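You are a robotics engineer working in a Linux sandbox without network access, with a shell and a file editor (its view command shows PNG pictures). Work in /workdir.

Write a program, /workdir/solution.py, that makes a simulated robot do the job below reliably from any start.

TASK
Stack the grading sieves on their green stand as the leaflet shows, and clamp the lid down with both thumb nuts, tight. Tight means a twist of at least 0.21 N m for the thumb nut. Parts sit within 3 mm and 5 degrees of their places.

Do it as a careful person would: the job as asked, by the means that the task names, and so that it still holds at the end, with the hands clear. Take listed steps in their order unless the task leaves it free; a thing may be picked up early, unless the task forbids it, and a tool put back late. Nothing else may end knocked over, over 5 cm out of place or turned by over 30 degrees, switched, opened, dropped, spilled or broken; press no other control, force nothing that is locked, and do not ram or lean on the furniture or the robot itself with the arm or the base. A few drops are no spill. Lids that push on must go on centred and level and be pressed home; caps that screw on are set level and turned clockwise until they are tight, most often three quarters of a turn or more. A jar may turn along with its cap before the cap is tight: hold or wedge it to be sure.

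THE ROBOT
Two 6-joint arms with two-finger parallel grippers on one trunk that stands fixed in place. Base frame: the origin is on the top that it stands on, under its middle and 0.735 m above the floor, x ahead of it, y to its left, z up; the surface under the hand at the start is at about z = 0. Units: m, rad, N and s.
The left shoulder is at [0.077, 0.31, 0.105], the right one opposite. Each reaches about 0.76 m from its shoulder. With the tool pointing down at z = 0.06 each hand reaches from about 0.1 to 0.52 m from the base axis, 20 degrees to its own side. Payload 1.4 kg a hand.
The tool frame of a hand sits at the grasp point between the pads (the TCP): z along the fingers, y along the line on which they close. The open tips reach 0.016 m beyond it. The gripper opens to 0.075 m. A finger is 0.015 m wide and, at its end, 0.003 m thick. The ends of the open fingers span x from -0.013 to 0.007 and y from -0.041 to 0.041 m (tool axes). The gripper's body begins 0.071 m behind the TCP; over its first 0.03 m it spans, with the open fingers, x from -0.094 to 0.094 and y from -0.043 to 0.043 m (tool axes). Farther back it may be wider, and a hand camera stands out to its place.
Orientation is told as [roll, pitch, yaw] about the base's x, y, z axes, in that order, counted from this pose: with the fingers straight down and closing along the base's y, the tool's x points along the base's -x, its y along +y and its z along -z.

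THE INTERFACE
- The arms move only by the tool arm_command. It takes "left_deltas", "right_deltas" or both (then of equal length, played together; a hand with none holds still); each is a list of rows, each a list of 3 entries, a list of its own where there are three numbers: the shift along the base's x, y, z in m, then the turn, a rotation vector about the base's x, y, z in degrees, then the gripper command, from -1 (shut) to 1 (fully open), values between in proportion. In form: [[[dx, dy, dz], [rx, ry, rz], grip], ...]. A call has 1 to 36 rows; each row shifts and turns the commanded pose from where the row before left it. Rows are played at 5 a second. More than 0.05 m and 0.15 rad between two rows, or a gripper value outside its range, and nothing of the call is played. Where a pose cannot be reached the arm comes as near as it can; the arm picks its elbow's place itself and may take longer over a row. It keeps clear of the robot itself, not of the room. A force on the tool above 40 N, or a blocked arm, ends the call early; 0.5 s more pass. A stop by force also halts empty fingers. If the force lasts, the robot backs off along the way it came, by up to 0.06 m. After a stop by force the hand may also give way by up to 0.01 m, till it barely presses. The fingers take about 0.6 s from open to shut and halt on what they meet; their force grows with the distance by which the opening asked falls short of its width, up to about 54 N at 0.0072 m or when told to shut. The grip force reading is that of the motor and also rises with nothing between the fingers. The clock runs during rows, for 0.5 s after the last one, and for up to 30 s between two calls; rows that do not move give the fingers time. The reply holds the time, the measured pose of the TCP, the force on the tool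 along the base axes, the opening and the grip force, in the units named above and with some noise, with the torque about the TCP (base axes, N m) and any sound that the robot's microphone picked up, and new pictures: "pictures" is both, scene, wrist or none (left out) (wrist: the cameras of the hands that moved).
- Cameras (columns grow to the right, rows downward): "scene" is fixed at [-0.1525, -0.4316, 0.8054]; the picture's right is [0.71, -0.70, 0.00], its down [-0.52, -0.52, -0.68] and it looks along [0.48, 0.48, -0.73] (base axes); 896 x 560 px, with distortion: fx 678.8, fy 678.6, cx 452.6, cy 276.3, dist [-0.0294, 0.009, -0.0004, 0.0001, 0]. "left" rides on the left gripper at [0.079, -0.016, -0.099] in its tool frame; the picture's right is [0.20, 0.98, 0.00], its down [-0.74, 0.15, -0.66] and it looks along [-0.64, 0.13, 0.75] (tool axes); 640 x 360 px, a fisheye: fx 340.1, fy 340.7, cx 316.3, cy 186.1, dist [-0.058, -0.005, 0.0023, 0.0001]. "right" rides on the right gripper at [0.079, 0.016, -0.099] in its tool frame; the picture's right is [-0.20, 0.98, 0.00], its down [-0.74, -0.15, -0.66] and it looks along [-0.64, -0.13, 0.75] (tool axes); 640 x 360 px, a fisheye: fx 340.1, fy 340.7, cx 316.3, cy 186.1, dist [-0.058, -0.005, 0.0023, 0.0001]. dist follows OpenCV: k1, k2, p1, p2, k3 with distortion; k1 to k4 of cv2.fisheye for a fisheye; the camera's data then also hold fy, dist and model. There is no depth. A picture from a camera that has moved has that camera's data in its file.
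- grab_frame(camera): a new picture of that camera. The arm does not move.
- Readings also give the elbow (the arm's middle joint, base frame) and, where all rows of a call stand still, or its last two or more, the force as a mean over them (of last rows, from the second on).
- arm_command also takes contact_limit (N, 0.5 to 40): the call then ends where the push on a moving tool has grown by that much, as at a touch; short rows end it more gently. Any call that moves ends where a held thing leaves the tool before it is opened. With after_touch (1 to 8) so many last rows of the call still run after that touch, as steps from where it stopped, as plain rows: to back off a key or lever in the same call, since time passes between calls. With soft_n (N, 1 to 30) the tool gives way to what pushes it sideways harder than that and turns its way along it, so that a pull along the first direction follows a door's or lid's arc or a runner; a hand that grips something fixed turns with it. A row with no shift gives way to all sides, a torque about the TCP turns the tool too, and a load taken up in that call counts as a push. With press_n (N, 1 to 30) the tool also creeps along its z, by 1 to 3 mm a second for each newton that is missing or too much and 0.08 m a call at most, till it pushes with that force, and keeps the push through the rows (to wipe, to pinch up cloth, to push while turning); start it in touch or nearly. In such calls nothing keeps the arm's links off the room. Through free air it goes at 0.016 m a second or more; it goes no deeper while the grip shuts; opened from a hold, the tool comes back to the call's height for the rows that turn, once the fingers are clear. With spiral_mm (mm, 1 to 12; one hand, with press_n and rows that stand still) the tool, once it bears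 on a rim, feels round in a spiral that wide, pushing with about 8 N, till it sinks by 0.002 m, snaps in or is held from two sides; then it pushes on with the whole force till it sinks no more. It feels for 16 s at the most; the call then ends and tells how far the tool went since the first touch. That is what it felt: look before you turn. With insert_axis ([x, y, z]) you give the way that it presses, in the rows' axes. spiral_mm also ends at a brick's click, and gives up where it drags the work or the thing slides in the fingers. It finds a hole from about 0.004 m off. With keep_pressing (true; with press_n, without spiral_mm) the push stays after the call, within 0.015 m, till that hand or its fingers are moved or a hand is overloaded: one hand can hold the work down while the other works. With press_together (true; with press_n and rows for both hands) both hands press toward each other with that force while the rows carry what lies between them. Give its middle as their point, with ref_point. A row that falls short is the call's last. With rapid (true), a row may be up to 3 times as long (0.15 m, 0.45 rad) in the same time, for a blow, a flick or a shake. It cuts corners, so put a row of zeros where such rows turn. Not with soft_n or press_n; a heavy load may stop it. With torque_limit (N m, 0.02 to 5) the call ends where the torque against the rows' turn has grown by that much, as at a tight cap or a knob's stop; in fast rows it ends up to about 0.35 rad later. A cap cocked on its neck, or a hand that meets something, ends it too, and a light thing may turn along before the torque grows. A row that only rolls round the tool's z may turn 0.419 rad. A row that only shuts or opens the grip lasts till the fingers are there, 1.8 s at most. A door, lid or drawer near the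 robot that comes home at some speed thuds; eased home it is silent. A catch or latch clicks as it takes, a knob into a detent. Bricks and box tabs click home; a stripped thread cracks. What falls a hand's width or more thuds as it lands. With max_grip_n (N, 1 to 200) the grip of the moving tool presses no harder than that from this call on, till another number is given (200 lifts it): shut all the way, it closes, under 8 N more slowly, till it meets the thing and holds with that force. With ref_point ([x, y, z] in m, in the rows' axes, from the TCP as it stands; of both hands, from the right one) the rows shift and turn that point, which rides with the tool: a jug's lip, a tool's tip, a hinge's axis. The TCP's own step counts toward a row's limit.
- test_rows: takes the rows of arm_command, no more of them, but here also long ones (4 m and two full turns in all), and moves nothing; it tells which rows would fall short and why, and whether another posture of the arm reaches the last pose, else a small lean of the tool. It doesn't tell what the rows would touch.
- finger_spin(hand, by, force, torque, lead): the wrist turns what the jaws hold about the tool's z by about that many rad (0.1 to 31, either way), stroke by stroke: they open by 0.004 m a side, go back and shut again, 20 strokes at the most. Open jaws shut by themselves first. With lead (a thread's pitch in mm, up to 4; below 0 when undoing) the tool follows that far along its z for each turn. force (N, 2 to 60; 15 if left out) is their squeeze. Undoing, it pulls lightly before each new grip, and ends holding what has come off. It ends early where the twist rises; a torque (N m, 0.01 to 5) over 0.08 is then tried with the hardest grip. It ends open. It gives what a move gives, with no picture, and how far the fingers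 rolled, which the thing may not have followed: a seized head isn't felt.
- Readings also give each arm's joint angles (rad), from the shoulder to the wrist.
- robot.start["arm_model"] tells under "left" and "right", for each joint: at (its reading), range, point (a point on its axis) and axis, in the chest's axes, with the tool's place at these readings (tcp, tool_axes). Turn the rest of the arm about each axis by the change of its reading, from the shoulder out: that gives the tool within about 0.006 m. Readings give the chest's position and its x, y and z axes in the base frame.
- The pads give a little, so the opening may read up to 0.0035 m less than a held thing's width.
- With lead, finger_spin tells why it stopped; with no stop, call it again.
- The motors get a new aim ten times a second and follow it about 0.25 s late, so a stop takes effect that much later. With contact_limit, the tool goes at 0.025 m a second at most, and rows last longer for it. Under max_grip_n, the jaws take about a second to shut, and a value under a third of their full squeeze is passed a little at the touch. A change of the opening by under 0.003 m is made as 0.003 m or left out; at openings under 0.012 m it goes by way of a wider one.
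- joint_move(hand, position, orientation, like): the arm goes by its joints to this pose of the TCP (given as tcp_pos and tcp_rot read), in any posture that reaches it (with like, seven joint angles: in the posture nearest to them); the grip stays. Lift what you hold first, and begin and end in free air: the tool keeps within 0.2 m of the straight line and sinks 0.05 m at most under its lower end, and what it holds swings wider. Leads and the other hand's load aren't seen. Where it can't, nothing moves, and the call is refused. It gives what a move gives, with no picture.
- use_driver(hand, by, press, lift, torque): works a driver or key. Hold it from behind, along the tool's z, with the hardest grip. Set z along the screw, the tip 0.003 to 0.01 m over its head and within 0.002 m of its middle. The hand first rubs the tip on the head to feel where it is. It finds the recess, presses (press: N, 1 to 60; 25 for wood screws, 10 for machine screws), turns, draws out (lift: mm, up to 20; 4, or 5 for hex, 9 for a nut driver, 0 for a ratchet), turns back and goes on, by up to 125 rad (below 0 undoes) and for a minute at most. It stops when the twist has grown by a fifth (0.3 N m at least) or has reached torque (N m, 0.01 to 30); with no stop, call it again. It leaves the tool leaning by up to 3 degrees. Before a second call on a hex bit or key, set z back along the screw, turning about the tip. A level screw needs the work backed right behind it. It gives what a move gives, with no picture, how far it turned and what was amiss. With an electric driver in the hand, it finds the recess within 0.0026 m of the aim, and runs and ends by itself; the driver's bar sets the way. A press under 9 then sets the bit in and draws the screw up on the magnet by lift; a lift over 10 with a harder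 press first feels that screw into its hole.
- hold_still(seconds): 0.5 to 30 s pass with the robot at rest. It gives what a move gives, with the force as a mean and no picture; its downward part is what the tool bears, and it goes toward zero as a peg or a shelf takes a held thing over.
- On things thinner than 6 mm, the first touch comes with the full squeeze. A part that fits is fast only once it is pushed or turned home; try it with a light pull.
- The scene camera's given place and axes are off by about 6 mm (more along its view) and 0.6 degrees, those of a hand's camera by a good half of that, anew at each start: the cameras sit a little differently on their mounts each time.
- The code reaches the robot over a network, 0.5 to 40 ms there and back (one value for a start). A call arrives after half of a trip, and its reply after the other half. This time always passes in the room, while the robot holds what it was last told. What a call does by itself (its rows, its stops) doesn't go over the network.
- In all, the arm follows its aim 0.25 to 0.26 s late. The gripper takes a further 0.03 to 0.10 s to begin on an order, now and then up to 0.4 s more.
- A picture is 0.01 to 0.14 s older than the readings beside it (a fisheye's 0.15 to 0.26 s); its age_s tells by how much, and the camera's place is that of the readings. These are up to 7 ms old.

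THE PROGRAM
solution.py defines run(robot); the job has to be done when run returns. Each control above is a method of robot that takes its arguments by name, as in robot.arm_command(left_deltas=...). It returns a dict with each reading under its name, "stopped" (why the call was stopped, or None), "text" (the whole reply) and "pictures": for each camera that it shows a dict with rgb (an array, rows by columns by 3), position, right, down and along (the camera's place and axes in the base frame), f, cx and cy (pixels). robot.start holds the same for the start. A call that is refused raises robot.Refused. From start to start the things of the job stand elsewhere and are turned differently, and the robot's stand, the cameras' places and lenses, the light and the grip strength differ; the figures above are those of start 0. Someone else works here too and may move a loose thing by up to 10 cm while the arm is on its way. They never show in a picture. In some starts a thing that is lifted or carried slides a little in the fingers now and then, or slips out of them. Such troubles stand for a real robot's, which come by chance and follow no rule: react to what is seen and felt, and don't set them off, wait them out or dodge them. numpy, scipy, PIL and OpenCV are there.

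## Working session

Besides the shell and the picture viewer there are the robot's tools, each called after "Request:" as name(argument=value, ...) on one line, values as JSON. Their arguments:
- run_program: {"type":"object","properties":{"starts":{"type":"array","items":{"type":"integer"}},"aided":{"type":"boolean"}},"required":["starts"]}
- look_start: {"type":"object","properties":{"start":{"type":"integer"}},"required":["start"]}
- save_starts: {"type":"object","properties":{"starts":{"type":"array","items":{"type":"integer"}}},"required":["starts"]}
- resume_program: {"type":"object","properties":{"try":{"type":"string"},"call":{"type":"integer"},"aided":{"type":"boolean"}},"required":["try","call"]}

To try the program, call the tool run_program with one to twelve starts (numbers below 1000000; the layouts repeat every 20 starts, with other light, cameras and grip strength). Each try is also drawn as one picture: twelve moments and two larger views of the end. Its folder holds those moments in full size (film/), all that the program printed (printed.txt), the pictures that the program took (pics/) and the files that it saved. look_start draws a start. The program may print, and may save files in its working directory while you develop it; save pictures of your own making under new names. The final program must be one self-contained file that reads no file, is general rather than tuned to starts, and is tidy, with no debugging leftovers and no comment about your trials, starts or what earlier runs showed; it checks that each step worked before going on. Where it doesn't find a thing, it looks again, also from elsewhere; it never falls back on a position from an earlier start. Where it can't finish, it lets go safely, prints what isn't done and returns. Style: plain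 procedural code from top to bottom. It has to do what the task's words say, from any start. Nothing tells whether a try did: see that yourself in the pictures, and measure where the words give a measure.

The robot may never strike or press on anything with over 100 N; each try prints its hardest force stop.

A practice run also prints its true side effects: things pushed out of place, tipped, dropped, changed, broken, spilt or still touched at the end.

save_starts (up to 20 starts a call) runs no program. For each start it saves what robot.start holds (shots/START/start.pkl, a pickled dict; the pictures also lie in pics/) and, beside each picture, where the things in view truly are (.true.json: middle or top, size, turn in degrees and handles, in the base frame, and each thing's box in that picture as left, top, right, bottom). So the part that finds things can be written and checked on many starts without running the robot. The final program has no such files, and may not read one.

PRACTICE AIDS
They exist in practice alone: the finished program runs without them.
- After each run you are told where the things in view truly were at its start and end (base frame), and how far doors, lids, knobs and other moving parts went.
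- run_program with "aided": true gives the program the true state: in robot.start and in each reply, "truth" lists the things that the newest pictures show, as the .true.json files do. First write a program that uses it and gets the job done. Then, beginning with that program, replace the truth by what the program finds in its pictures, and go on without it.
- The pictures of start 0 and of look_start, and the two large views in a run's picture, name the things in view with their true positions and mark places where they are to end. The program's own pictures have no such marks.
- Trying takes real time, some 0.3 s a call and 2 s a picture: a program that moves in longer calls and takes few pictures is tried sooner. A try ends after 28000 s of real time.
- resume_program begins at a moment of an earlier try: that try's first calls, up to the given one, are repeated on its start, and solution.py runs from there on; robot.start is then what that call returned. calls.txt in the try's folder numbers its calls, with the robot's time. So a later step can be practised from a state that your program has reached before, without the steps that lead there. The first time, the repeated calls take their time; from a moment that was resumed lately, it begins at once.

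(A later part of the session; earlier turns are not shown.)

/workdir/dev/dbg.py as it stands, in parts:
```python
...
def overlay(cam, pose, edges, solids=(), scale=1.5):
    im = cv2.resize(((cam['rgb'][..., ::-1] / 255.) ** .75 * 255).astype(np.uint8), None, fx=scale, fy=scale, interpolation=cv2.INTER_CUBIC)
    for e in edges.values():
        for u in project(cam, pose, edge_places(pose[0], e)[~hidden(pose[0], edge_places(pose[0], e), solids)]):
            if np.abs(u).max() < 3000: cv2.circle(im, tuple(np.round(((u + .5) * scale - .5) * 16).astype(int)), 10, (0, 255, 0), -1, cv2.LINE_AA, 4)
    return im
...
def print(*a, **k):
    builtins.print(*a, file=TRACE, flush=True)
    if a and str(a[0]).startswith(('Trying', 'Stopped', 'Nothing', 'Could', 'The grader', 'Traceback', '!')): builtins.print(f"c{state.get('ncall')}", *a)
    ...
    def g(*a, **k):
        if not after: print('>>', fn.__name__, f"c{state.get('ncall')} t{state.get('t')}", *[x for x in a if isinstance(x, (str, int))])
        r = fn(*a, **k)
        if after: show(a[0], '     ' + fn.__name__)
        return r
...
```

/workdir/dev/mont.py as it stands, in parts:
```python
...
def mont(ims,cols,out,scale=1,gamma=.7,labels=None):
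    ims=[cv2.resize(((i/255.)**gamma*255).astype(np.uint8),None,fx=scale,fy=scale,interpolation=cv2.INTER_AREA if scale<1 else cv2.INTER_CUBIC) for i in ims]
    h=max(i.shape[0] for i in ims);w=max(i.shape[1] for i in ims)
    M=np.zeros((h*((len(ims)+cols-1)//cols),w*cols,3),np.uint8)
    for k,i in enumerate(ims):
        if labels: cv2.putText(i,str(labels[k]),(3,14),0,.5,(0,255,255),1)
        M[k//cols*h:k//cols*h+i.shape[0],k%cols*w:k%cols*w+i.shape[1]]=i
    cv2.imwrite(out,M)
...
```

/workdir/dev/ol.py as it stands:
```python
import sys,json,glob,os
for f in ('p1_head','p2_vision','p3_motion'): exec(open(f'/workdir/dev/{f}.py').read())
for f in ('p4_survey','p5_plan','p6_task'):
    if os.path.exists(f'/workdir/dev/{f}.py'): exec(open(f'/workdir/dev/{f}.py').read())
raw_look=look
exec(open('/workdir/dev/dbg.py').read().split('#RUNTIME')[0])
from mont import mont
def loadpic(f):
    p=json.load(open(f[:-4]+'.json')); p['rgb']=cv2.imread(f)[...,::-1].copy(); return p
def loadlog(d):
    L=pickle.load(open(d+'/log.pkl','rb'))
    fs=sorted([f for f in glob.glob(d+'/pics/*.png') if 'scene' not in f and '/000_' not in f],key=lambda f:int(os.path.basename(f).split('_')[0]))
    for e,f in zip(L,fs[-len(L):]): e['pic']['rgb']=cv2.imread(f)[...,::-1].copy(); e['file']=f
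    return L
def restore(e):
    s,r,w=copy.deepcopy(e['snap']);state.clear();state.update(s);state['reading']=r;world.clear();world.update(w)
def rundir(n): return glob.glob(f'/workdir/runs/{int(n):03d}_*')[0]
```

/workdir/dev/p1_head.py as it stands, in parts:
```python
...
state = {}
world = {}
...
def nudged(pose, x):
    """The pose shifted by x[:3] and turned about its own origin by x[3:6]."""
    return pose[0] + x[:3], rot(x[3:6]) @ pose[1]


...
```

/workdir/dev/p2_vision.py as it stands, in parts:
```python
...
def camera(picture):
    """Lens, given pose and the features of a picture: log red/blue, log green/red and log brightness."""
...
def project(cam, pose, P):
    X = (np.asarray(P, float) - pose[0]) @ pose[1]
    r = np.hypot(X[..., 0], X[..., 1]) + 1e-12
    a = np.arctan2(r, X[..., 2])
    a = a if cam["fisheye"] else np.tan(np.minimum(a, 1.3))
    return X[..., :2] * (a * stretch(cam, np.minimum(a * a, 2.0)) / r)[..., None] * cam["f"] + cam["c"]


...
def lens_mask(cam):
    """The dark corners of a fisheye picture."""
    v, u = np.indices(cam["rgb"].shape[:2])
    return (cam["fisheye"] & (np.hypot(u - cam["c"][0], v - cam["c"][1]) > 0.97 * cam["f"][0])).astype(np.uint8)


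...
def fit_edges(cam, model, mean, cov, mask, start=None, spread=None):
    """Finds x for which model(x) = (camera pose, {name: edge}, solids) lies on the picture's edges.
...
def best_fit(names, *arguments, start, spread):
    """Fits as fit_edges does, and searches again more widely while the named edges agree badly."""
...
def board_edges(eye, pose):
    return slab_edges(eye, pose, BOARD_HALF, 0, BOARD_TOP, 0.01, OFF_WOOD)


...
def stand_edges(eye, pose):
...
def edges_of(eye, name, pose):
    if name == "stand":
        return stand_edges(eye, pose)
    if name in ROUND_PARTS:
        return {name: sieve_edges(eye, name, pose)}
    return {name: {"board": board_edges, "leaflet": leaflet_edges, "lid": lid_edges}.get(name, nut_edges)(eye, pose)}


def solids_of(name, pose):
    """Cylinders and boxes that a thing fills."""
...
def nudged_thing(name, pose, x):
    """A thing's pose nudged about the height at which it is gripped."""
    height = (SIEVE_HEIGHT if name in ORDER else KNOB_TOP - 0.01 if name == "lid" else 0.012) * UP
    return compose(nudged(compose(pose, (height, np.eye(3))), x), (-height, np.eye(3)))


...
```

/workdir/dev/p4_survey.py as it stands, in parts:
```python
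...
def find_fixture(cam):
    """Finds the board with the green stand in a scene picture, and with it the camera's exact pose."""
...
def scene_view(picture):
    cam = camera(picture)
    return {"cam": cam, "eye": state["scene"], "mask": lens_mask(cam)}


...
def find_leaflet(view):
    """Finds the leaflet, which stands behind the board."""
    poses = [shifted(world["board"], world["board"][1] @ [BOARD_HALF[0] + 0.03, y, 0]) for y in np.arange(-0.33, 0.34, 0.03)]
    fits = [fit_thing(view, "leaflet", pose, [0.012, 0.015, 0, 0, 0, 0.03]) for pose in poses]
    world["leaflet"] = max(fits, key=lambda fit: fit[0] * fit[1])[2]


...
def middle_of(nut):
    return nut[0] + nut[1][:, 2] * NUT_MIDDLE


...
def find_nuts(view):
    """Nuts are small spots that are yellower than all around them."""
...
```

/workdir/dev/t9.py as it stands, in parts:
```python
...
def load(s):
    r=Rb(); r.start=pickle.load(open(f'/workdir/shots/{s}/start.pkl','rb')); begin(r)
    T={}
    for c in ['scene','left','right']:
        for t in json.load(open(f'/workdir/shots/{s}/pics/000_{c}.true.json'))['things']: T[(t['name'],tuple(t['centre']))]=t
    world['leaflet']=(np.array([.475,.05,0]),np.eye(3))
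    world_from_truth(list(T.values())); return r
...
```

Request:
run_program(starts=[212,213,214,215,216,217,218,219,220,221,222,223])

```text
start 212: the program ran to its end; ended at 708 s after 495 calls; force stops 0; side effects: none; picture: runs/026_start212/film.png
truly, at the start (base frame, m): catch pan middle [0.231, 0.026, 0.03], turned -90.0 degrees; fine sieve middle [0.404, 0.519, 0.03], turned 138.0 degrees; medium sieve middle [0.269, -0.202, 0.03], turned -63.0 degrees; coarse sieve middle [0.229, 0.466, 0.03], turned 75.0 degrees; clamp lid middle [0.391, -0.009, 0.03], turned -78.0 degrees; thumb nut middle [0.358, 0.394, 0.018], turned 2.0 degrees; thumb nut middle [0.461, 0.355, 0.01], turned 28.0 degrees; sieve work board middle [0.301, 0.196, 0.005], turned -90.0 degrees; sieve stand middle [0.341, 0.196, 0.101], turned -90.0 degrees; sieve leaflet middle [0.573, 0.075, 0.133], turned -91.0 degrees
truly, at the end (base frame, m): catch pan middle [0.342, 0.196, 0.048], turned -61.0 degrees; fine sieve middle [0.342, 0.196, 0.082], turned -14.0 degrees; medium sieve middle [0.343, 0.196, 0.116], turned -14.0 degrees; coarse sieve middle [0.342, 0.196, 0.15], turned -8.0 degrees; clamp lid middle [0.342, 0.196, 0.183], turned -90.0 degrees; thumb nut middle [0.341, 0.126, 0.189], turned -123.0 degrees; thumb nut middle [0.342, 0.266, 0.189], turned 56.0 degrees; sieve work board middle [0.301, 0.196, 0.005], turned -90.0 degrees; sieve stand middle [0.341, 0.196, 0.101], turned -90.0 degrees
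Trying again: the fine is not where it was.
Trying again: the hand met something on its way to the medium.
The grader is stacked and both nuts are tight.

start 213: the program ran to its end; ended at 745 s after 521 calls; force stops 0; side effects: none; picture: runs/026_start213/film.png
truly, at the start (base frame, m): catch pan middle [0.281, 0.026, 0.03], turned -90.0 degrees; fine sieve middle [0.41, 0.505, 0.03], turned 101.0 degrees; medium sieve middle [0.289, -0.17, 0.03], turned -122.0 degrees; coarse sieve middle [0.347, 0.354, 0.03], turned -88.0 degrees; clamp lid middle [0.441, -0.009, 0.03], turned -78.0 degrees; thumb nut middle [0.294, 0.124, 0.018], turned -121.0 degrees; thumb nut middle [0.518, 0.359, 0.015], turned -91.0 degrees; sieve work board middle [0.351, 0.196, 0.005], turned -90.0 degrees; sieve stand middle [0.391, 0.196, 0.101], turned -90.0 degrees; sieve leaflet middle [0.62, -0.002, 0.133], turned -89.0 degrees
truly, at the end (base frame, m): catch pan middle [0.392, 0.195, 0.048], turned -70.0 degrees; fine sieve middle [0.392, 0.196, 0.082], turned 17.0 degrees; medium sieve middle [0.392, 0.196, 0.116], turned -73.0 degrees; coarse sieve middle [0.392, 0.196, 0.15], turned -78.0 degrees; clamp lid middle [0.391, 0.195, 0.183], turned -90.0 degrees; thumb nut middle [0.391, 0.126, 0.189], turned 137.0 degrees; thumb nut middle [0.391, 0.266, 0.189], turned 91.0 degrees; sieve work board middle [0.351, 0.196, 0.005], turned -90.0 degrees; sieve stand middle [0.391, 0.196, 0.101], turned -90.0 degrees
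The grader is stacked and both nuts are tight.

start 214: the program ran to its end; ended at 935 s after 624 calls; force stops 0; side effects: none; picture: runs/026_start214/film.png
truly, at the start (base frame, m): catch pan middle [0.281, -0.074, 0.03], turned -90.0 degrees; fine sieve middle [0.366, 0.436, 0.03], turned -30.0 degrees; medium sieve middle [0.266, -0.246, 0.03], turned -107.0 degrees; coarse sieve middle [0.281, 0.266, 0.03], turned -90.0 degrees; clamp lid middle [0.441, -0.109, 0.03], turned -78.0 degrees; thumb nut middle [0.366, 0.333, 0.018], turned 51.0 degrees; thumb nut middle [0.497, 0.266, 0.018], turned 80.0 degrees; sieve stand middle [0.391, 0.096, 0.101], turned -90.0 degrees; sieve work board middle [0.351, 0.096, 0.005], turned -90.0 degrees; sieve leaflet middle [0.616, -0.024, 0.133], turned -90.0 degrees
truly, at the end (base frame, m): catch pan middle [0.392, 0.096, 0.048], turned -72.0 degrees; fine sieve middle [0.393, 0.095, 0.082], turned -102.0 degrees; medium sieve middle [0.392, 0.095, 0.116], turned -25.0 degrees; coarse sieve middle [0.391, 0.096, 0.15], turned -152.0 degrees; clamp lid middle [0.391, 0.096, 0.183], turned -91.0 degrees; thumb nut middle [0.391, 0.166, 0.189], turned 171.0 degrees; thumb nut middle [0.391, 0.026, 0.189], turned 48.0 degrees
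Trying again: the left arm did not get there (stopped in row 5 (left hand): the held thing left the tool; the commanded pose is now the measured one).
Trying again: the second nut is not where it was.
Trying again: the second nut is not where it was.
Trying again: the second nut is not where it was.
Trying again: the second nut is not where it was.
Trying again: the second nut is not where it was.
Trying again: the second nut is not where it was.
The grader is stacked and both nuts are tight.

start 215: the program ran to its end; ended at 727 s after 526 calls; force stops 0; side effects: none; picture: runs/026_start215/film.png
truly, at the start (base frame, m): catch pan middle [0.231, -0.024, 0.03], turned -90.0 degrees; fine sieve middle [0.396, 0.502, 0.03], turned 169.0 degrees; medium sieve middle [0.236, -0.2, 0.03], turned 171.0 degrees; coarse sieve middle [0.233, 0.332, 0.03], turned 120.0 degrees; clamp lid middle [0.391, -0.059, 0.03], turned -78.0 degrees; thumb nut middle [0.247, 0.438, 0.018], turned 172.0 degrees; thumb nut middle [0.376, 0.301, 0.018], turned -90.0 degrees; sieve leaflet middle [0.574, 0.021, 0.133], turned -91.0 degrees; sieve work board middle [0.301, 0.146, 0.005], turned -90.0 degrees; sieve stand middle [0.341, 0.146, 0.101], turned -90.0 degrees
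truly, at the end (base frame, m): catch pan middle [0.341, 0.145, 0.048], turned -79.0 degrees; fine sieve middle [0.341, 0.144, 0.082], turned 98.0 degrees; medium sieve middle [0.341, 0.145, 0.116], turned -141.0 degrees; coarse sieve middle [0.341, 0.146, 0.15], turned 39.0 degrees; clamp lid middle [0.34, 0.146, 0.183], turned -90.0 degrees; thumb nut middle [0.341, 0.216, 0.189], turned 114.0 degrees; thumb nut middle [0.341, 0.076, 0.189], turned -137.0 degrees; sieve work board middle [0.301, 0.146, 0.005], turned -90.0 degrees; sieve stand middle [0.341, 0.146, 0.101], turned -90.0 degrees
The grader is stacked and both nuts are tight.

start 216: the program ran to its end; ended at 707 s after 500 calls; force stops 0; side effects: none; picture: runs/026_start216/film.png
truly, at the start (base frame, m): catch pan middle [0.281, -0.024, 0.03], turned -90.0 degrees; fine sieve middle [0.424, 0.472, 0.03], turned 78.0 degrees; medium sieve middle [0.346, -0.164, 0.03], turned -90.0 degrees; coarse sieve middle [0.281, 0.316, 0.03], turned -90.0 degrees; clamp lid middle [0.441, -0.059, 0.03], turned -78.0 degrees; thumb nut middle [0.292, 0.471, 0.018], turned -86.0 degrees; thumb nut middle [0.57, 0.314, 0.009], turned 75.0 degrees; sieve work board middle [0.351, 0.146, 0.005], turned -90.0 degrees; sieve stand middle [0.391, 0.146, 0.101], turned -90.0 degrees; sieve leaflet middle [0.624, 0.026, 0.133], turned -90.0 degrees
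truly, at the end (base frame, m): catch pan middle [0.392, 0.146, 0.048], turned -61.0 degrees; fine sieve middle [0.392, 0.146, 0.082], turned -63.0 degrees; medium sieve middle [0.392, 0.146, 0.116], turned -62.0 degrees; coarse sieve middle [0.391, 0.147, 0.15], turned -152.0 degrees; clamp lid middle [0.391, 0.147, 0.183], turned -90.0 degrees; thumb nut middle [0.391, 0.076, 0.189], turned 157.0 degrees; thumb nut middle [0.391, 0.216, 0.189], turned 56.0 degrees; sieve work board middle [0.351, 0.146, 0.005], turned -90.0 degrees; sieve stand middle [0.391, 0.146, 0.101], turned -90.0 degrees
The grader is stacked and both nuts are tight.

start 217: the program ran to its end; ended at 728 s after 479 calls; force stops 0; side effects: none; picture: runs/026_start217/film.png
truly, at the start (base frame, m): catch pan middle [0.231, -0.124, 0.03], turned -90.0 degrees; fine sieve middle [0.358, 0.394, 0.03], turned -84.0 degrees; medium sieve middle [0.296, -0.264, 0.03], turned -90.0 degrees; coarse sieve middle [0.264, 0.227, 0.03], turned -122.0 degrees; clamp lid middle [0.391, -0.159, 0.03], turned -78.0 degrees; thumb nut middle [0.461, 0.245, 0.01], turned 48.0 degrees; thumb nut middle [0.441, 0.152, 0.018], turned 93.0 degrees; sieve stand middle [0.341, 0.046, 0.101], turned -90.0 degrees; sieve leaflet middle [0.572, -0.084, 0.133], turned -91.0 degrees; sieve work board middle [0.301, 0.046, 0.005], turned -90.0 degrees
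truly, at the end (base frame, m): catch pan middle [0.342, 0.045, 0.048], turned -51.0 degrees; fine sieve middle [0.342, 0.045, 0.082], turned -146.0 degrees; medium sieve middle [0.342, 0.045, 0.116], turned 22.0 degrees; coarse sieve middle [0.341, 0.045, 0.15], turned 167.0 degrees; clamp lid middle [0.341, 0.045, 0.183], turned -90.0 degrees; thumb nut middle [0.341, 0.116, 0.189], turned 32.0 degrees; thumb nut middle [0.341, -0.024, 0.189], turned 85.0 degrees
Trying again: the coarse is not where it was.
The grader is stacked and both nuts are tight.

start 218: the program ran to its end; ended at 738 s after 494 calls; force stops 0; side effects: none; picture: runs/026_start218/film.png
truly, at the start (base frame, m): catch pan middle [0.231, -0.124, 0.03], turned -90.0 degrees; fine sieve middle [0.256, 0.404, 0.03], turned -165.0 degrees; medium sieve middle [0.219, -0.269, 0.03], turned -165.0 degrees; coarse sieve middle [0.231, 0.216, 0.03], turned -90.0 degrees; clamp lid middle [0.391, -0.159, 0.03], turned -78.0 degrees; thumb nut middle [0.406, 0.378, 0.018], turned 24.0 degrees; thumb nut middle [0.461, 0.218, 0.01], turned 117.0 degrees; sieve stand middle [0.341, 0.046, 0.101], turned -90.0 degrees; sieve leaflet middle [0.566, -0.074, 0.133], turned -90.0 degrees; sieve work board middle [0.301, 0.046, 0.005], turned -90.0 degrees
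truly, at the end (base frame, m): catch pan middle [0.341, 0.045, 0.048], turned -39.0 degrees; fine sieve middle [0.342, 0.046, 0.082], turned 13.0 degrees; medium sieve middle [0.343, 0.045, 0.116], turned -62.0 degrees; coarse sieve middle [0.342, 0.045, 0.15], turned -152.0 degrees; clamp lid middle [0.342, 0.045, 0.183], turned -90.0 degrees; thumb nut middle [0.341, -0.024, 0.189], turned -96.0 degrees; thumb nut middle [0.341, 0.116, 0.189], turned 107.0 degrees
The grader is stacked and both nuts are tight.

start 219: the program ran to its end; ended at 744 s after 490 calls; force stops 0; side effects: none; picture: runs/026_start219/film.png
truly, at the start (base frame, m): catch pan middle [0.281, -0.074, 0.03], turned -90.0 degrees; fine sieve middle [0.295, 0.422, 0.03], turned -92.0 degrees; medium sieve middle [0.272, -0.252, 0.03], turned 20.0 degrees; coarse sieve middle [0.326, 0.287, 0.03], turned -128.0 degrees; clamp lid middle [0.441, -0.109, 0.03], turned -78.0 degrees; thumb nut middle [0.476, 0.38, 0.018], turned 126.0 degrees; thumb nut middle [0.458, 0.238, 0.018], turned -76.0 degrees; sieve leaflet middle [0.623, -0.015, 0.133], turned -92.0 degrees; sieve work board middle [0.351, 0.096, 0.005], turned -90.0 degrees; sieve stand middle [0.391, 0.096, 0.101], turned -90.0 degrees
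truly, at the end (base frame, m): catch pan middle [0.392, 0.095, 0.048], turned -37.0 degrees; fine sieve middle [0.392, 0.095, 0.082], turned 108.0 degrees; medium sieve middle [0.392, 0.096, 0.116], turned 114.0 degrees; coarse sieve middle [0.392, 0.096, 0.15], turned -129.0 degrees; clamp lid middle [0.391, 0.097, 0.183], turned -91.0 degrees; thumb nut middle [0.391, 0.166, 0.189], turned 110.0 degrees; thumb nut middle [0.391, 0.026, 0.189], turned -89.0 degrees
Trying again: the fine is not where it was.
The grader is stacked and both nuts are tight.

start 220: the program ran to its end; ended at 785 s after 533 calls; force stops 0; side effects: none; picture: runs/026_start220/film.png
truly, at the start (base frame, m): catch pan middle [0.281, -0.074, 0.03], turned -90.0 degrees; fine sieve middle [0.303, 0.426, 0.03], turned 32.0 degrees; medium sieve middle [0.337, -0.286, 0.03], turned 20.0 degrees; coarse sieve middle [0.281, 0.266, 0.03], turned -90.0 degrees; clamp lid middle [0.441, -0.109, 0.03], turned -78.0 degrees; thumb nut middle [0.488, 0.386, 0.018], turned 18.0 degrees; thumb nut middle [0.389, 0.248, 0.018], turned -149.0 degrees; sieve work board middle [0.351, 0.096, 0.005], turned -90.0 degrees; sieve stand middle [0.391, 0.096, 0.101], turned -90.0 degrees; sieve leaflet middle [0.626, 0.029, 0.133], turned -89.0 degrees
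truly, at the end (base frame, m): catch pan middle [0.392, 0.095, 0.048], turned -62.0 degrees; fine sieve middle [0.392, 0.095, 0.082], turned -41.0 degrees; medium sieve middle [0.392, 0.095, 0.116], turned 42.0 degrees; coarse sieve middle [0.392, 0.096, 0.15], turned -162.0 degrees; clamp lid middle [0.391, 0.096, 0.183], turned -90.0 degrees; thumb nut middle [0.391, 0.166, 0.189], turned 72.0 degrees; thumb nut middle [0.391, 0.026, 0.189], turned 133.0 degrees
The grader is stacked and both nuts are tight.

start 221: the program ran to its end; ended at 780 s after 533 calls; force stops 0; side effects: none; picture: runs/026_start221/film.png
truly, at the start (base frame, m): catch pan middle [0.231, -0.024, 0.03], turned -90.0 degrees; fine sieve middle [0.251, 0.475, 0.03], turned 134.0 degrees; medium sieve middle [0.219, -0.218, 0.03], turned 130.0 degrees; coarse sieve middle [0.231, 0.316, 0.03], turned -90.0 degrees; clamp lid middle [0.391, -0.059, 0.03], turned -78.0 degrees; thumb nut middle [0.236, 0.17, 0.018], turned -46.0 degrees; thumb nut middle [0.459, 0.309, 0.014], turned 84.0 degrees; sieve stand middle [0.341, 0.146, 0.101], turned -90.0 degrees; sieve work board middle [0.301, 0.146, 0.005], turned -90.0 degrees; sieve leaflet middle [0.571, 0.015, 0.133], turned -90.0 degrees
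truly, at the end (base frame, m): catch pan middle [0.342, 0.146, 0.048], turned -62.0 degrees; fine sieve middle [0.342, 0.146, 0.082], turned 50.0 degrees; medium sieve middle [0.342, 0.146, 0.116], turned 113.0 degrees; coarse sieve middle [0.341, 0.146, 0.15], turned -106.0 degrees; clamp lid middle [0.341, 0.145, 0.183], turned -89.0 degrees; thumb nut middle [0.341, 0.076, 0.189], turned -111.0 degrees; thumb nut middle [0.341, 0.216, 0.189], turned 43.0 degrees; sieve work board middle [0.301, 0.146, 0.005], turned -90.0 degrees; sieve stand middle [0.341, 0.146, 0.101], turned -90.0 degrees
Trying again: the left arm did not get there (stopped in row 5 (left hand): the held thing left the tool; the commanded pose is now the measured one).
The grader is stacked and both nuts are tight.

start 222: the program ran to its end; ended at 792 s after 530 calls; force stops 0; side effects: none; picture: runs/026_start222/film.png
truly, at the start (base frame, m): catch pan middle [0.231, -0.124, 0.03], turned -90.0 degrees; fine sieve middle [0.348, 0.376, 0.03], turned -95.0 degrees; medium sieve middle [0.24, -0.263, 0.03], turned 142.0 degrees; coarse sieve middle [0.231, 0.216, 0.03], turned -90.0 degrees; clamp lid middle [0.391, -0.159, 0.03], turned -78.0 degrees; thumb nut middle [0.23, 0.132, 0.018], turned -145.0 degrees; thumb nut middle [0.491, 0.232, 0.009], turned -175.0 degrees; sieve leaflet middle [0.571, -0.107, 0.133], turned -89.0 degrees; sieve stand middle [0.341, 0.046, 0.101], turned -90.0 degrees; sieve work board middle [0.301, 0.046, 0.005], turned -90.0 degrees
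truly, at the end (base frame, m): catch pan middle [0.342, 0.046, 0.048], turned -38.0 degrees; fine sieve middle [0.342, 0.046, 0.082], turned -156.0 degrees; medium sieve middle [0.342, 0.046, 0.116], turned -115.0 degrees; coarse sieve middle [0.341, 0.045, 0.15], turned -172.0 degrees; clamp lid middle [0.341, 0.045, 0.183], turned -90.0 degrees; thumb nut middle [0.341, -0.024, 0.189], turned 112.0 degrees; thumb nut middle [0.341, 0.116, 0.189], turned 151.0 degrees
The grader is stacked and both nuts are tight.

start 223: the program ran to its end; ended at 717 s after 508 calls; force stops 0; side effects: none; picture: runs/026_start223/film.png
truly, at the start (base frame, m): catch pan middle [0.231, 0.026, 0.03], turned -90.0 degrees; fine sieve middle [0.381, 0.522, 0.03], turned 115.0 degrees; medium sieve middle [0.241, -0.105, 0.03], turned 95.0 degrees; coarse sieve middle [0.231, 0.366, 0.03], turned -90.0 degrees; clamp lid middle [0.36, -0.058, 0.03], turned 89.0 degrees; thumb nut middle [0.239, 0.485, 0.018], turned -177.0 degrees; thumb nut middle [0.425, 0.365, 0.018], turned 148.0 degrees; sieve work board middle [0.301, 0.196, 0.005], turned -90.0 degrees; sieve stand middle [0.341, 0.196, 0.101], turned -90.0 degrees
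truly, at the end (base frame, m): catch pan middle [0.342, 0.195, 0.048], turned -62.0 degrees; fine sieve middle [0.342, 0.196, 0.082], turned -27.0 degrees; medium sieve middle [0.342, 0.196, 0.116], turned 155.0 degrees; coarse sieve middle [0.341, 0.196, 0.15], turned -164.0 degrees; clamp lid middle [0.34, 0.197, 0.183], turned 90.0 degrees; thumb nut middle [0.341, 0.126, 0.189], turned 77.0 degrees; thumb nut middle [0.341, 0.266, 0.189], turned 149.0 degrees; sieve work board middle [0.301, 0.196, 0.005], turned -90.0 degrees; sieve stand middle [0.341, 0.196, 0.101], turned -90.0 degrees
Trying again: the left arm did not get there (stopped in row 5 (left hand): the held thing left the tool; the commanded pose is now the measured one).
The grader is stacked and both nuts are tight.
```

```bash
cd /workdir && ls runs/026_start214 runs/026_start214/pics | head -30; ls runs/026_start214/pics/*.png | wc -l; grep -n "grab_frame\|left the tool" runs/026_start214/calls.txt | sed -n 60,100p | cut -c1-160
```

```text
runs/026_start214:
calls.txt
film
film.png
pics
printed.txt
solution.py

runs/026_start214/pics:
000_left.json
000_left.png
000_right.json
000_right.png
000_scene.json
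000_scene.png
007_scene.json
007_scene.png
008_scene.json
008_scene.png
012_right.json
012_right.png
017_left.json
017_left.png
021_left.json
021_left.png
026_left.json
026_left.png
031_left.json
031_left.png
039_left.json
120
319:319 382.6 s grab_frame
322:322 385.6 s grab_frame
329:329 407.2 s grab_frame
336:336 427.2 s grab_frame
342:342 446.3 s grab_frame
347:347 457.4 s grab_frame
350:350 465.9 s grab_frame
353:353 470.1 s grab_frame
358:358 475.2 s grab_frame
366:366 482.9 s grab_frame
370:370 487.6 s grab_frame
372:372 489.4 s grab_frame
375:375 491.9 s grab_frame
378:378 503.4 s grab_frame
382:382 508.1 s grab_frame
384:384 511.3 s grab_frame
387:387 519.3 s grab_frame
390:390 530.4 s grab_frame
395:395 536.0 s grab_frame
397:397 539.0 s grab_frame
400:400 546.0 s grab_frame
403:403 555.0 s grab_frame
404:404 557.2 s grab_frame
407:407 563.8 s grab_frame
410:410 572.3 s grab_frame
414:414 576.8 s grab_frame
416:416 579.5 s grab_frame
419:419 586.7 s grab_frame
423:423 599.2 s grab_frame
424:424 601.1 s grab_frame
428:428 610.9 s grab_frame
432:432 622.8 s grab_frame
436:436 627.1 s grab_frame
446:446 637.1 s grab_frame
451:451 648.4 s grab_frame
473:473 673.7 s grab_frame
476:476 678.4 s grab_frame
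480:480 682.5 s grab_frame
486:486 688.5 s grab_frame
489:489 692.5 s grab_frame
493:493 695.7 s grab_frame
```

View /workdir/runs/026_start214/film.png

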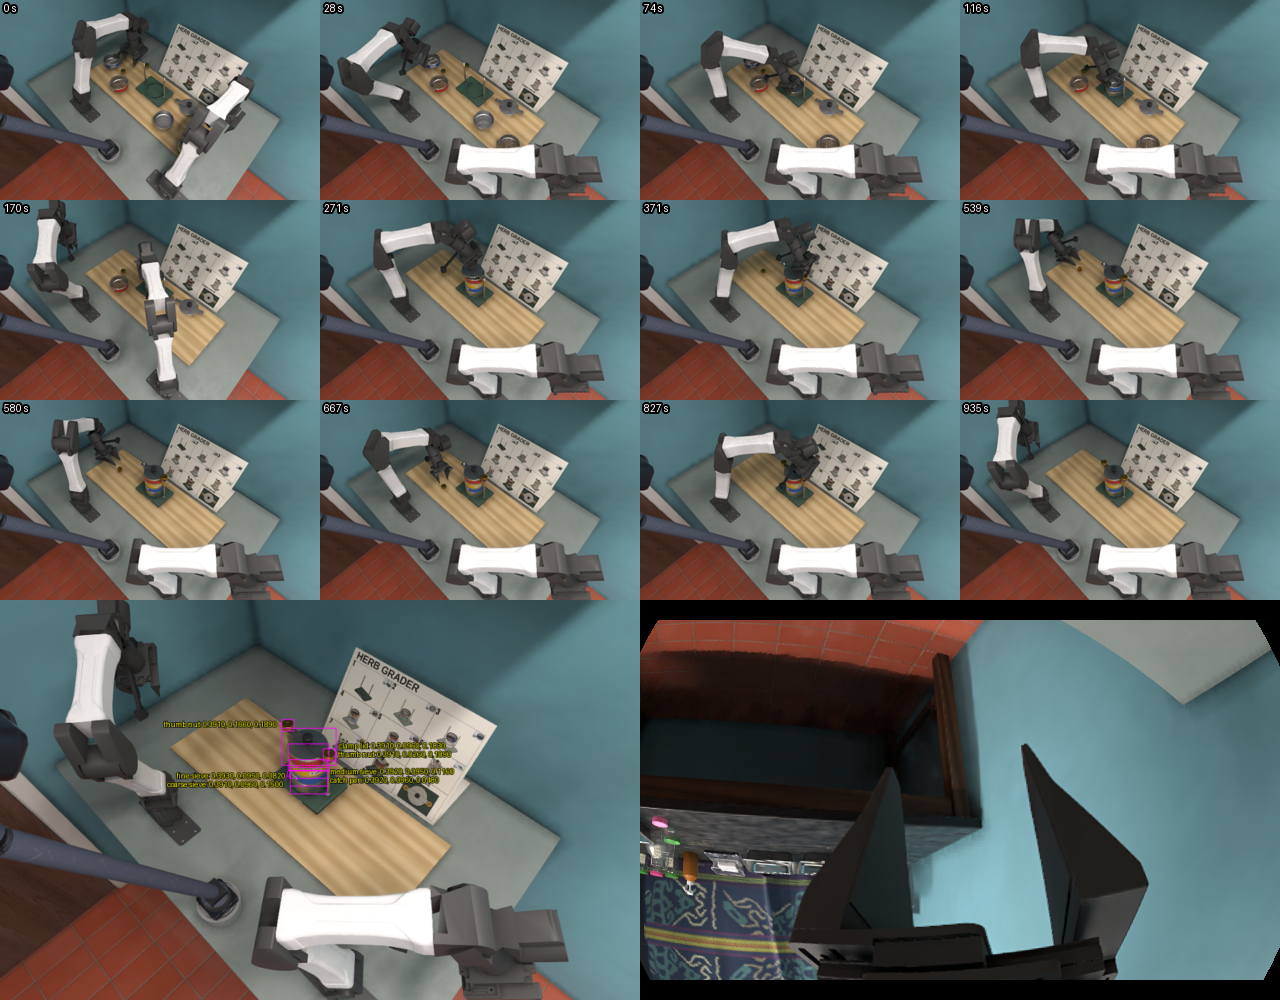

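```bash
cd /workdir && ls runs/026_start214/pics/*.png | awk -F/ '{n=$NF+0; if(n>=345&&n<=490) print}' | xargs -n1 basename | tr '\n' ' '; sed -n '345,452p' runs/026_start214/calls.txt | awk '{printf "%s:%s ", $1, substr($4,1,4)}'; cat dev/mont.py
```

```text
347_left.png 351_left.png 354_left.png 357_left.png 360_left.png 368_left.png 376_left.png 383_left.png 388_left.png 392_left.png 395_left.png 400_left.png 408_scene.png 412_left.png 414_scene.png 417_left.png 420_left.png 424_left.png 426_scene.png 429_left.png 432_left.png 437_left.png 440_scene.png 443_left.png 446_left.png 447_scene.png 450_left.png 453_left.png 457_left.png 459_scene.png 462_left.png 466_left.png 467_scene.png 471_left.png 475_left.png 479_left.png 490_left.png 345:hold 346:hold 347:grab 348:arm_ 349:hold 350:grab 351:arm_ 352:hold 353:grab 354:arm_ 355:arm_ 356:arm_ 357:hold 358:grab 359:arm_ 360:arm_ 361:arm_ 362:arm_ 363:arm_ 364:arm_ 365:arm_ 366:grab 367:arm_ 368:hold 369:hold 370:grab 371:arm_ 372:grab 373:arm_ 374:hold 375:grab 376:arm_ 377:hold 378:grab 379:arm_ 380:arm_ 381:hold 382:grab 383:arm_ 384:grab 385:arm_ 386:hold 387:grab 388:arm_ 389:hold 390:grab 391:arm_ 392:arm_ 393:arm_ 394:hold 395:grab 396:arm_ 397:grab 398:arm_ 399:hold 400:grab 401:arm_ 402:hold 403:grab 404:grab 405:arm_ 406:hold 407:grab 408:arm_ 409:hold 410:grab 411:arm_ 412:arm_ 413:hold 414:grab 415:arm_ 416:grab 417:arm_ 418:hold 419:grab 420:arm_ 421:hold 422:hold 423:grab 424:grab 425:arm_ 426:hold 427:hold 428:grab 429:arm_ 430:arm_ 431:hold 432:grab 433:arm_ 434:arm_ 435:hold 436:grab 437:arm_ 438:arm_ 439:arm_ 440:arm_ 441:arm_ 442:arm_ 443:arm_ 444:arm_ 445:hold 446:grab 447:arm_ 448:arm_ 449:hold 450:hold 451:grab 452:arm_ import sys,cv2,numpy as np,glob
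def mont(ims,cols,out,scale=1,gamma=.7,labels=None):
    ims=[cv2.resize(((i/255.)**gamma*255).astype(np.uint8),None,fx=scale,fy=scale,interpolation=cv2.INTER_AREA if scale<1 else cv2.INTER_CUBIC) for i in ims]
    h=max(i.shape[0] for i in ims);w=max(i.shape[1] for i in ims)
    M=np.zeros((h*((len(ims)+cols-1)//cols),w*cols,3),np.uint8)
    for k,i in enumerate(ims):
        if labels: cv2.putText(i,str(labels[k]),(3,14),0,.5,(0,255,255),1)
        M[k//cols*h:k//cols*h+i.shape[0],k%cols*w:k%cols*w+i.shape[1]]=i
    cv2.imwrite(out,M)
if __name__=='__main__':
    f=sys.argv[3:]
    mont([cv2.imread(x) for x in f],int(sys.argv[1]),'/workdir/pics/m.png',float(sys.argv[2]),labels=[x.split('/')[-1][:-4] for x in f])
```

```bash
cd /workdir/runs/026_start214/pics && python3 /workdir/dev/mont.py 4 0.6 400_left.png 412_left.png 417_left.png 420_left.png 424_left.png 429_left.png 432_left.png 437_left.png 443_left.png 446_left.png 450_left.png 453_left.png 457_left.png 462_left.png 466_left.png 471_left.png 475_left.png 479_left.png 490_left.png
```

```text
(no output)
```

View /workdir/pics/m.png

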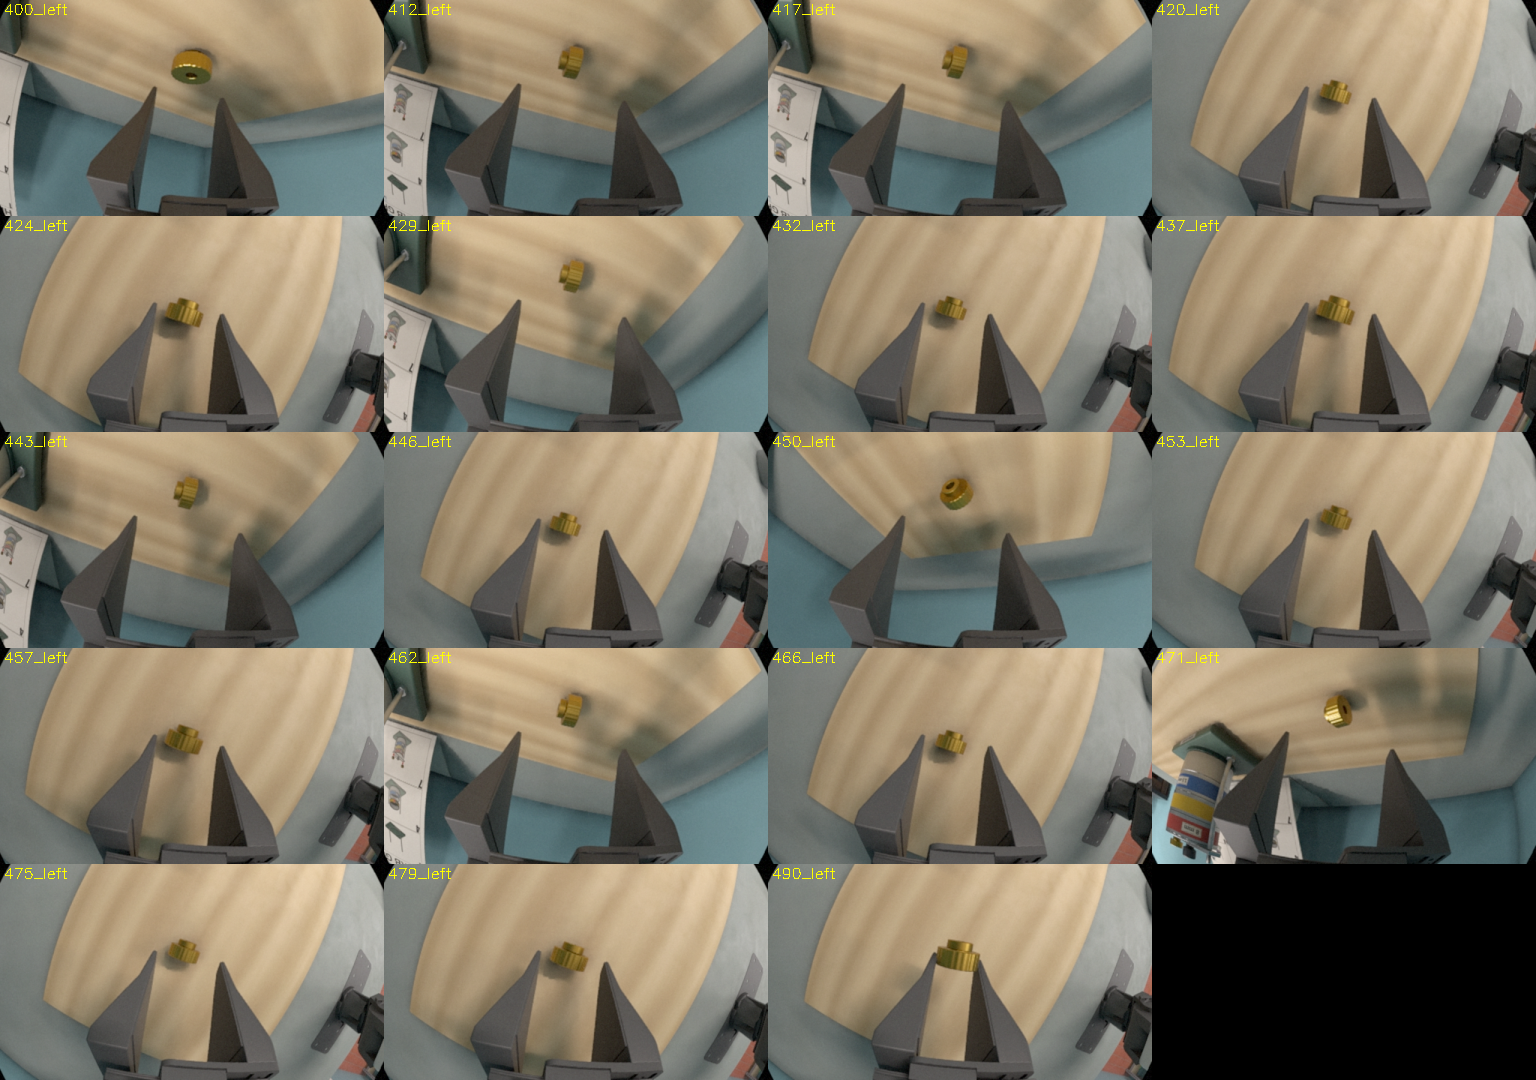

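```bash
cd /workdir/dev && sed -n 1,40p t9.py; cat ../runs/026_start214/pics/424_left.json; sed -n '/^def drum_edges/,/^def edges_of/p;/^def in_sight/,/^def slab_edges/p' p2_vision.py
```

```text
exec(open('/workdir/dev/ol.py').read())
class Rb: pass
def load(s):
    r=Rb(); r.start=pickle.load(open(f'/workdir/shots/{s}/start.pkl','rb')); begin(r)
    T={}
    for c in ['scene','left','right']:
        for t in json.load(open(f'/workdir/shots/{s}/pics/000_{c}.true.json'))['things']: T[(t['name'],tuple(t['centre']))]=t
    world['leaflet']=(np.array([.475,.05,0]),np.eye(3))
    world_from_truth(list(T.values())); return r
def wall_grip(foot, yaw, lean, side):
    R = tool_rot(yaw, lean)
    return foot + UP * (SIEVE_HEIGHT - 0.004) - side * WALL_RADIUS * R[:, 1], R
if __name__=='__main__':
  for s in map(int,sys.argv[1:]):
    load(s); print('start',s,world['stand'][0])
    for n,name in enumerate(ORDER):
        seat=at_height(world['stand'][0],PLATE_TOP+n*SIEVE_PITCH)
        for hand in SIDE:
            out=[]
            for lean in (0,10,20,30,40):
                for side in (1,-1):
                    res=[]
                    for foot,up,gap in ((world['things'][name][0],.045,.04),(seat,.03,.02)):
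                        best=(-1,0,0,0)
                        for yaw in range(-180,180,10):
                            g=wall_grip(foot,yaw,lean,side); P=[g,shifted(g,UP*up)]
                            jr=min(joint_room(joints_for(hand,p)) for p in P)
                            if jr<0.03: continue
                            c=clearance(hand,P,gap,None,(name,'arm','plate','ground')+tuple(world['stack'])).min()
                            sc=min(c/.025,jr/.25)
                            if sc>best[0]: best=(sc,yaw,round(c*1e3),round(jr,2))
                        res.append(best)
                    out.append((round(min(res[0][0],res[1][0]),2),lean,side,res[0][1:],res[1][1:]))
            out.sort(reverse=True)
            print('  ',name,hand,[tuple(float(v) if np.isscalar(v) else tuple(map(float,v)) for v in o) for o in out[:2]])
        world['things'][name]=(seat,np.eye(3)); world['stack'].append(name)
{"position": [0.382, 0.3727, 0.1821], "right": [-0.8818, -0.4349, 0.1823], "down": [-0.4344, 0.8996, 0.0445], "along": [-0.1834, -0.0399, -0.9822], "f": 340.1, "cx": 316.3, "cy": 186.1, "fy": 340.7, "dist": [-0.058, -0.005, 0.0023, 0.0001], "model": "fisheye", "age_s": 0.181}def in_sight(eye, pose, radius):
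    """The arcs of a cylinder that face the eye and that face away from it."""
    d = pose[1].T @ (eye - pose[0])
    a, half = np.arctan2(d[1], d[0]), np.arccos(min(radius / (np.hypot(d[0], d[1]) + 1e-9), 0.9))
    return (a, half - 0.12), (a + np.pi, np.pi - half)


def flank_edges(eye, pose, low, high, radius, n, change):
    """Both sides of a cylinder's outline."""
    z = pose[1][:, 2]
    out = unit(np.cross(z, pose[0] - eye))
    return np.vstack([line_edge(pose[0] + z * low, pose[0] + z * high, n, s * out, change, radius) for s in (1, -1)])


def slab_edges(eye, pose, half, low, high, spacing, change, rounding=0.0):
def drum_edges(eye, pose, low, high, radius, n, change):
    """The outline of a cylinder: the arc of its lower end, that of its upper end, and its flanks."""
    arcs = in_sight(eye, pose, radius)
    level = pose[1][:, 2] @ (eye - pose[0])
    return [ring_edge(pose, low, radius, n, change, arcs[int(level < low)]),
            ring_edge(pose, high, radius, n, change, arcs[int(level > high)]),
            flank_edges(eye, pose, low, high, radius, n // 6, change)]


def face_in_sight(eye, nut):
    """The height of that end of a nut which the eye sees."""
    return NUT_HEIGHT * (nut[1][:, 2] @ (eye - nut[0]) > NUT_HEIGHT / 2)


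def nut_edges(eye, pose):
    face, near = face_in_sight(eye, pose), in_sight(eye, pose, NUT_RADIUS)[0]
    hub = ring_edge(pose, 0, HUB_RADIUS, 14, OFF_BRASS, near) if face else ring_edge(pose, 0, HUB_RADIUS, 20, ANY)
    bore = ring_edge(pose, face, BORE_RADIUS, 10, ANY)
    brim = ring_edge(pose, max(face, HUB_HEIGHT), NUT_RADIUS, 14, ANY, near)
    return np.vstack(drum_edges(eye, pose, HUB_HEIGHT, NUT_HEIGHT, NUT_RADIUS, 24, OFF_BRASS) + [hub, bore, brim])


def edges_of(eye, name, pose):
```

```bash
cd /workdir/dev && cat ol.py && cat > t30.py <<'E'
exec(open('/workdir/dev/ol.py').read())
from mont import mont
def note(*a): pass
def pic(path):
    p=json.load(open(path+'.json')); p['rgb']=cv2.imread(path+'.png')[...,::-1].copy(); return p
D='/workdir/runs/026_start214/pics/'
class Rb: pass
world.update(things={},stack=[],rods={}); state.update(hints={},trust={})
cam=camera(pic(D+'000_scene')); print(find_fixture(cam)); find_leaflet(scene_view(pic(D+'000_scene')))
ims=[]; labels=[]
for n in sys.argv[1:] or '412 420 424 432 437 446 457 466 475 479'.split():
    cam=camera(pic(D+n+'_left'))
    def model(x):
        eye=nudged(cam['pose'],x); return eye,{'board':board_edges(eye[0],world['board']),**stand_edges(eye[0],world['stand'])},[]
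    cov=np.diag([.006**2]*3+[.04**2]*3); mask=lens_mask(cam)
    f=best_fit(['board'],cam,model,np.zeros(6),cov,mask,start=np.zeros(6),spread=cov)
    view=dict(cam=cam,eye=nudged(cam['pose'],f['x']),mask=mask)
    world['things']={}; find_nuts(view)
    if not world['things']: print(n,'none'); continue
    name,pose=next(iter(world['things'].items())); world['things']={}
    def m2(x):
        p=nudged_thing(name,pose,np.r_[x,0]); return view['eye'],edges_of(view['eye'][0],name,p),solids_of(name,p)
    c2=np.diag([.002**2]*3+[.1**2]*2); g=fit_edges(cam,m2,np.zeros(5),c2,mask); p=nudged_thing(name,pose,np.r_[g['x'],0])
    print(n,'board',np.round(f['seen']['board'],2),'mid',np.round(middle_of(p)*1e3,1),'axis',np.round(p[1][:,2],2),'level %.1f'%(1e3*p[1][:,2]@(view['eye'][0]-p[0])),g['seen'],round(g['quality'],2))
    im=overlay(cam,*m2(g['x']),scale=5); u=(project(cam,view['eye'],middle_of(p))*5).astype(int); ims.append(im[max(u[1]-150,0):u[1]+150,u[0]-190:u[0]+190]); labels.append(n)
mont(ims,4,'/workdir/pics/m.png',gamma=1,labels=labels)
E
python3 t30.py
```

```text
import sys,json,glob,os
for f in ('p1_head','p2_vision','p3_motion'): exec(open(f'/workdir/dev/{f}.py').read())
for f in ('p4_survey','p5_plan','p6_task'):
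    if os.path.exists(f'/workdir/dev/{f}.py'): exec(open(f'/workdir/dev/{f}.py').read())
raw_look=look
exec(open('/workdir/dev/dbg.py').read().split('#RUNTIME')[0])
from mont import mont
def loadpic(f):
    p=json.load(open(f[:-4]+'.json')); p['rgb']=cv2.imread(f)[...,::-1].copy(); return p
def loadlog(d):
    L=pickle.load(open(d+'/log.pkl','rb'))
    fs=sorted([f for f in glob.glob(d+'/pics/*.png') if 'scene' not in f and '/000_' not in f],key=lambda f:int(os.path.basename(f).split('_')[0]))
    for e,f in zip(L,fs[-len(L):]): e['pic']['rgb']=cv2.imread(f)[...,::-1].copy(); e['file']=f
    return L
def restore(e):
    s,r,w=copy.deepcopy(e['snap']);state.clear();state.update(s);state['reading']=r;world.clear();world.update(w)
def rundir(n): return glob.glob(f'/workdir/runs/{int(n):03d}_*')[0]
True
412 none
420 none
424 none
432 none
437 none
446 none
457 none
466 none
475 none
479 noneTraceback (most recent call last):
  File "/workdir/dev/t30.py", line 26, in <module>
    mont(ims,4,'/workdir/pics/m.png',gamma=1,labels=labels)
    ~~~~^^^^^^^^^^^^^^^^^^^^^^^^^^^^^^^^^^^^^^^^^^^^^^^^^^^
  File "/workdir/dev/mont.py", line 4, in mont
    h=max(i.shape[0] for i in ims);w=max(i.shape[1] for i in ims)
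ValueError: max() iterable argument is empty
```

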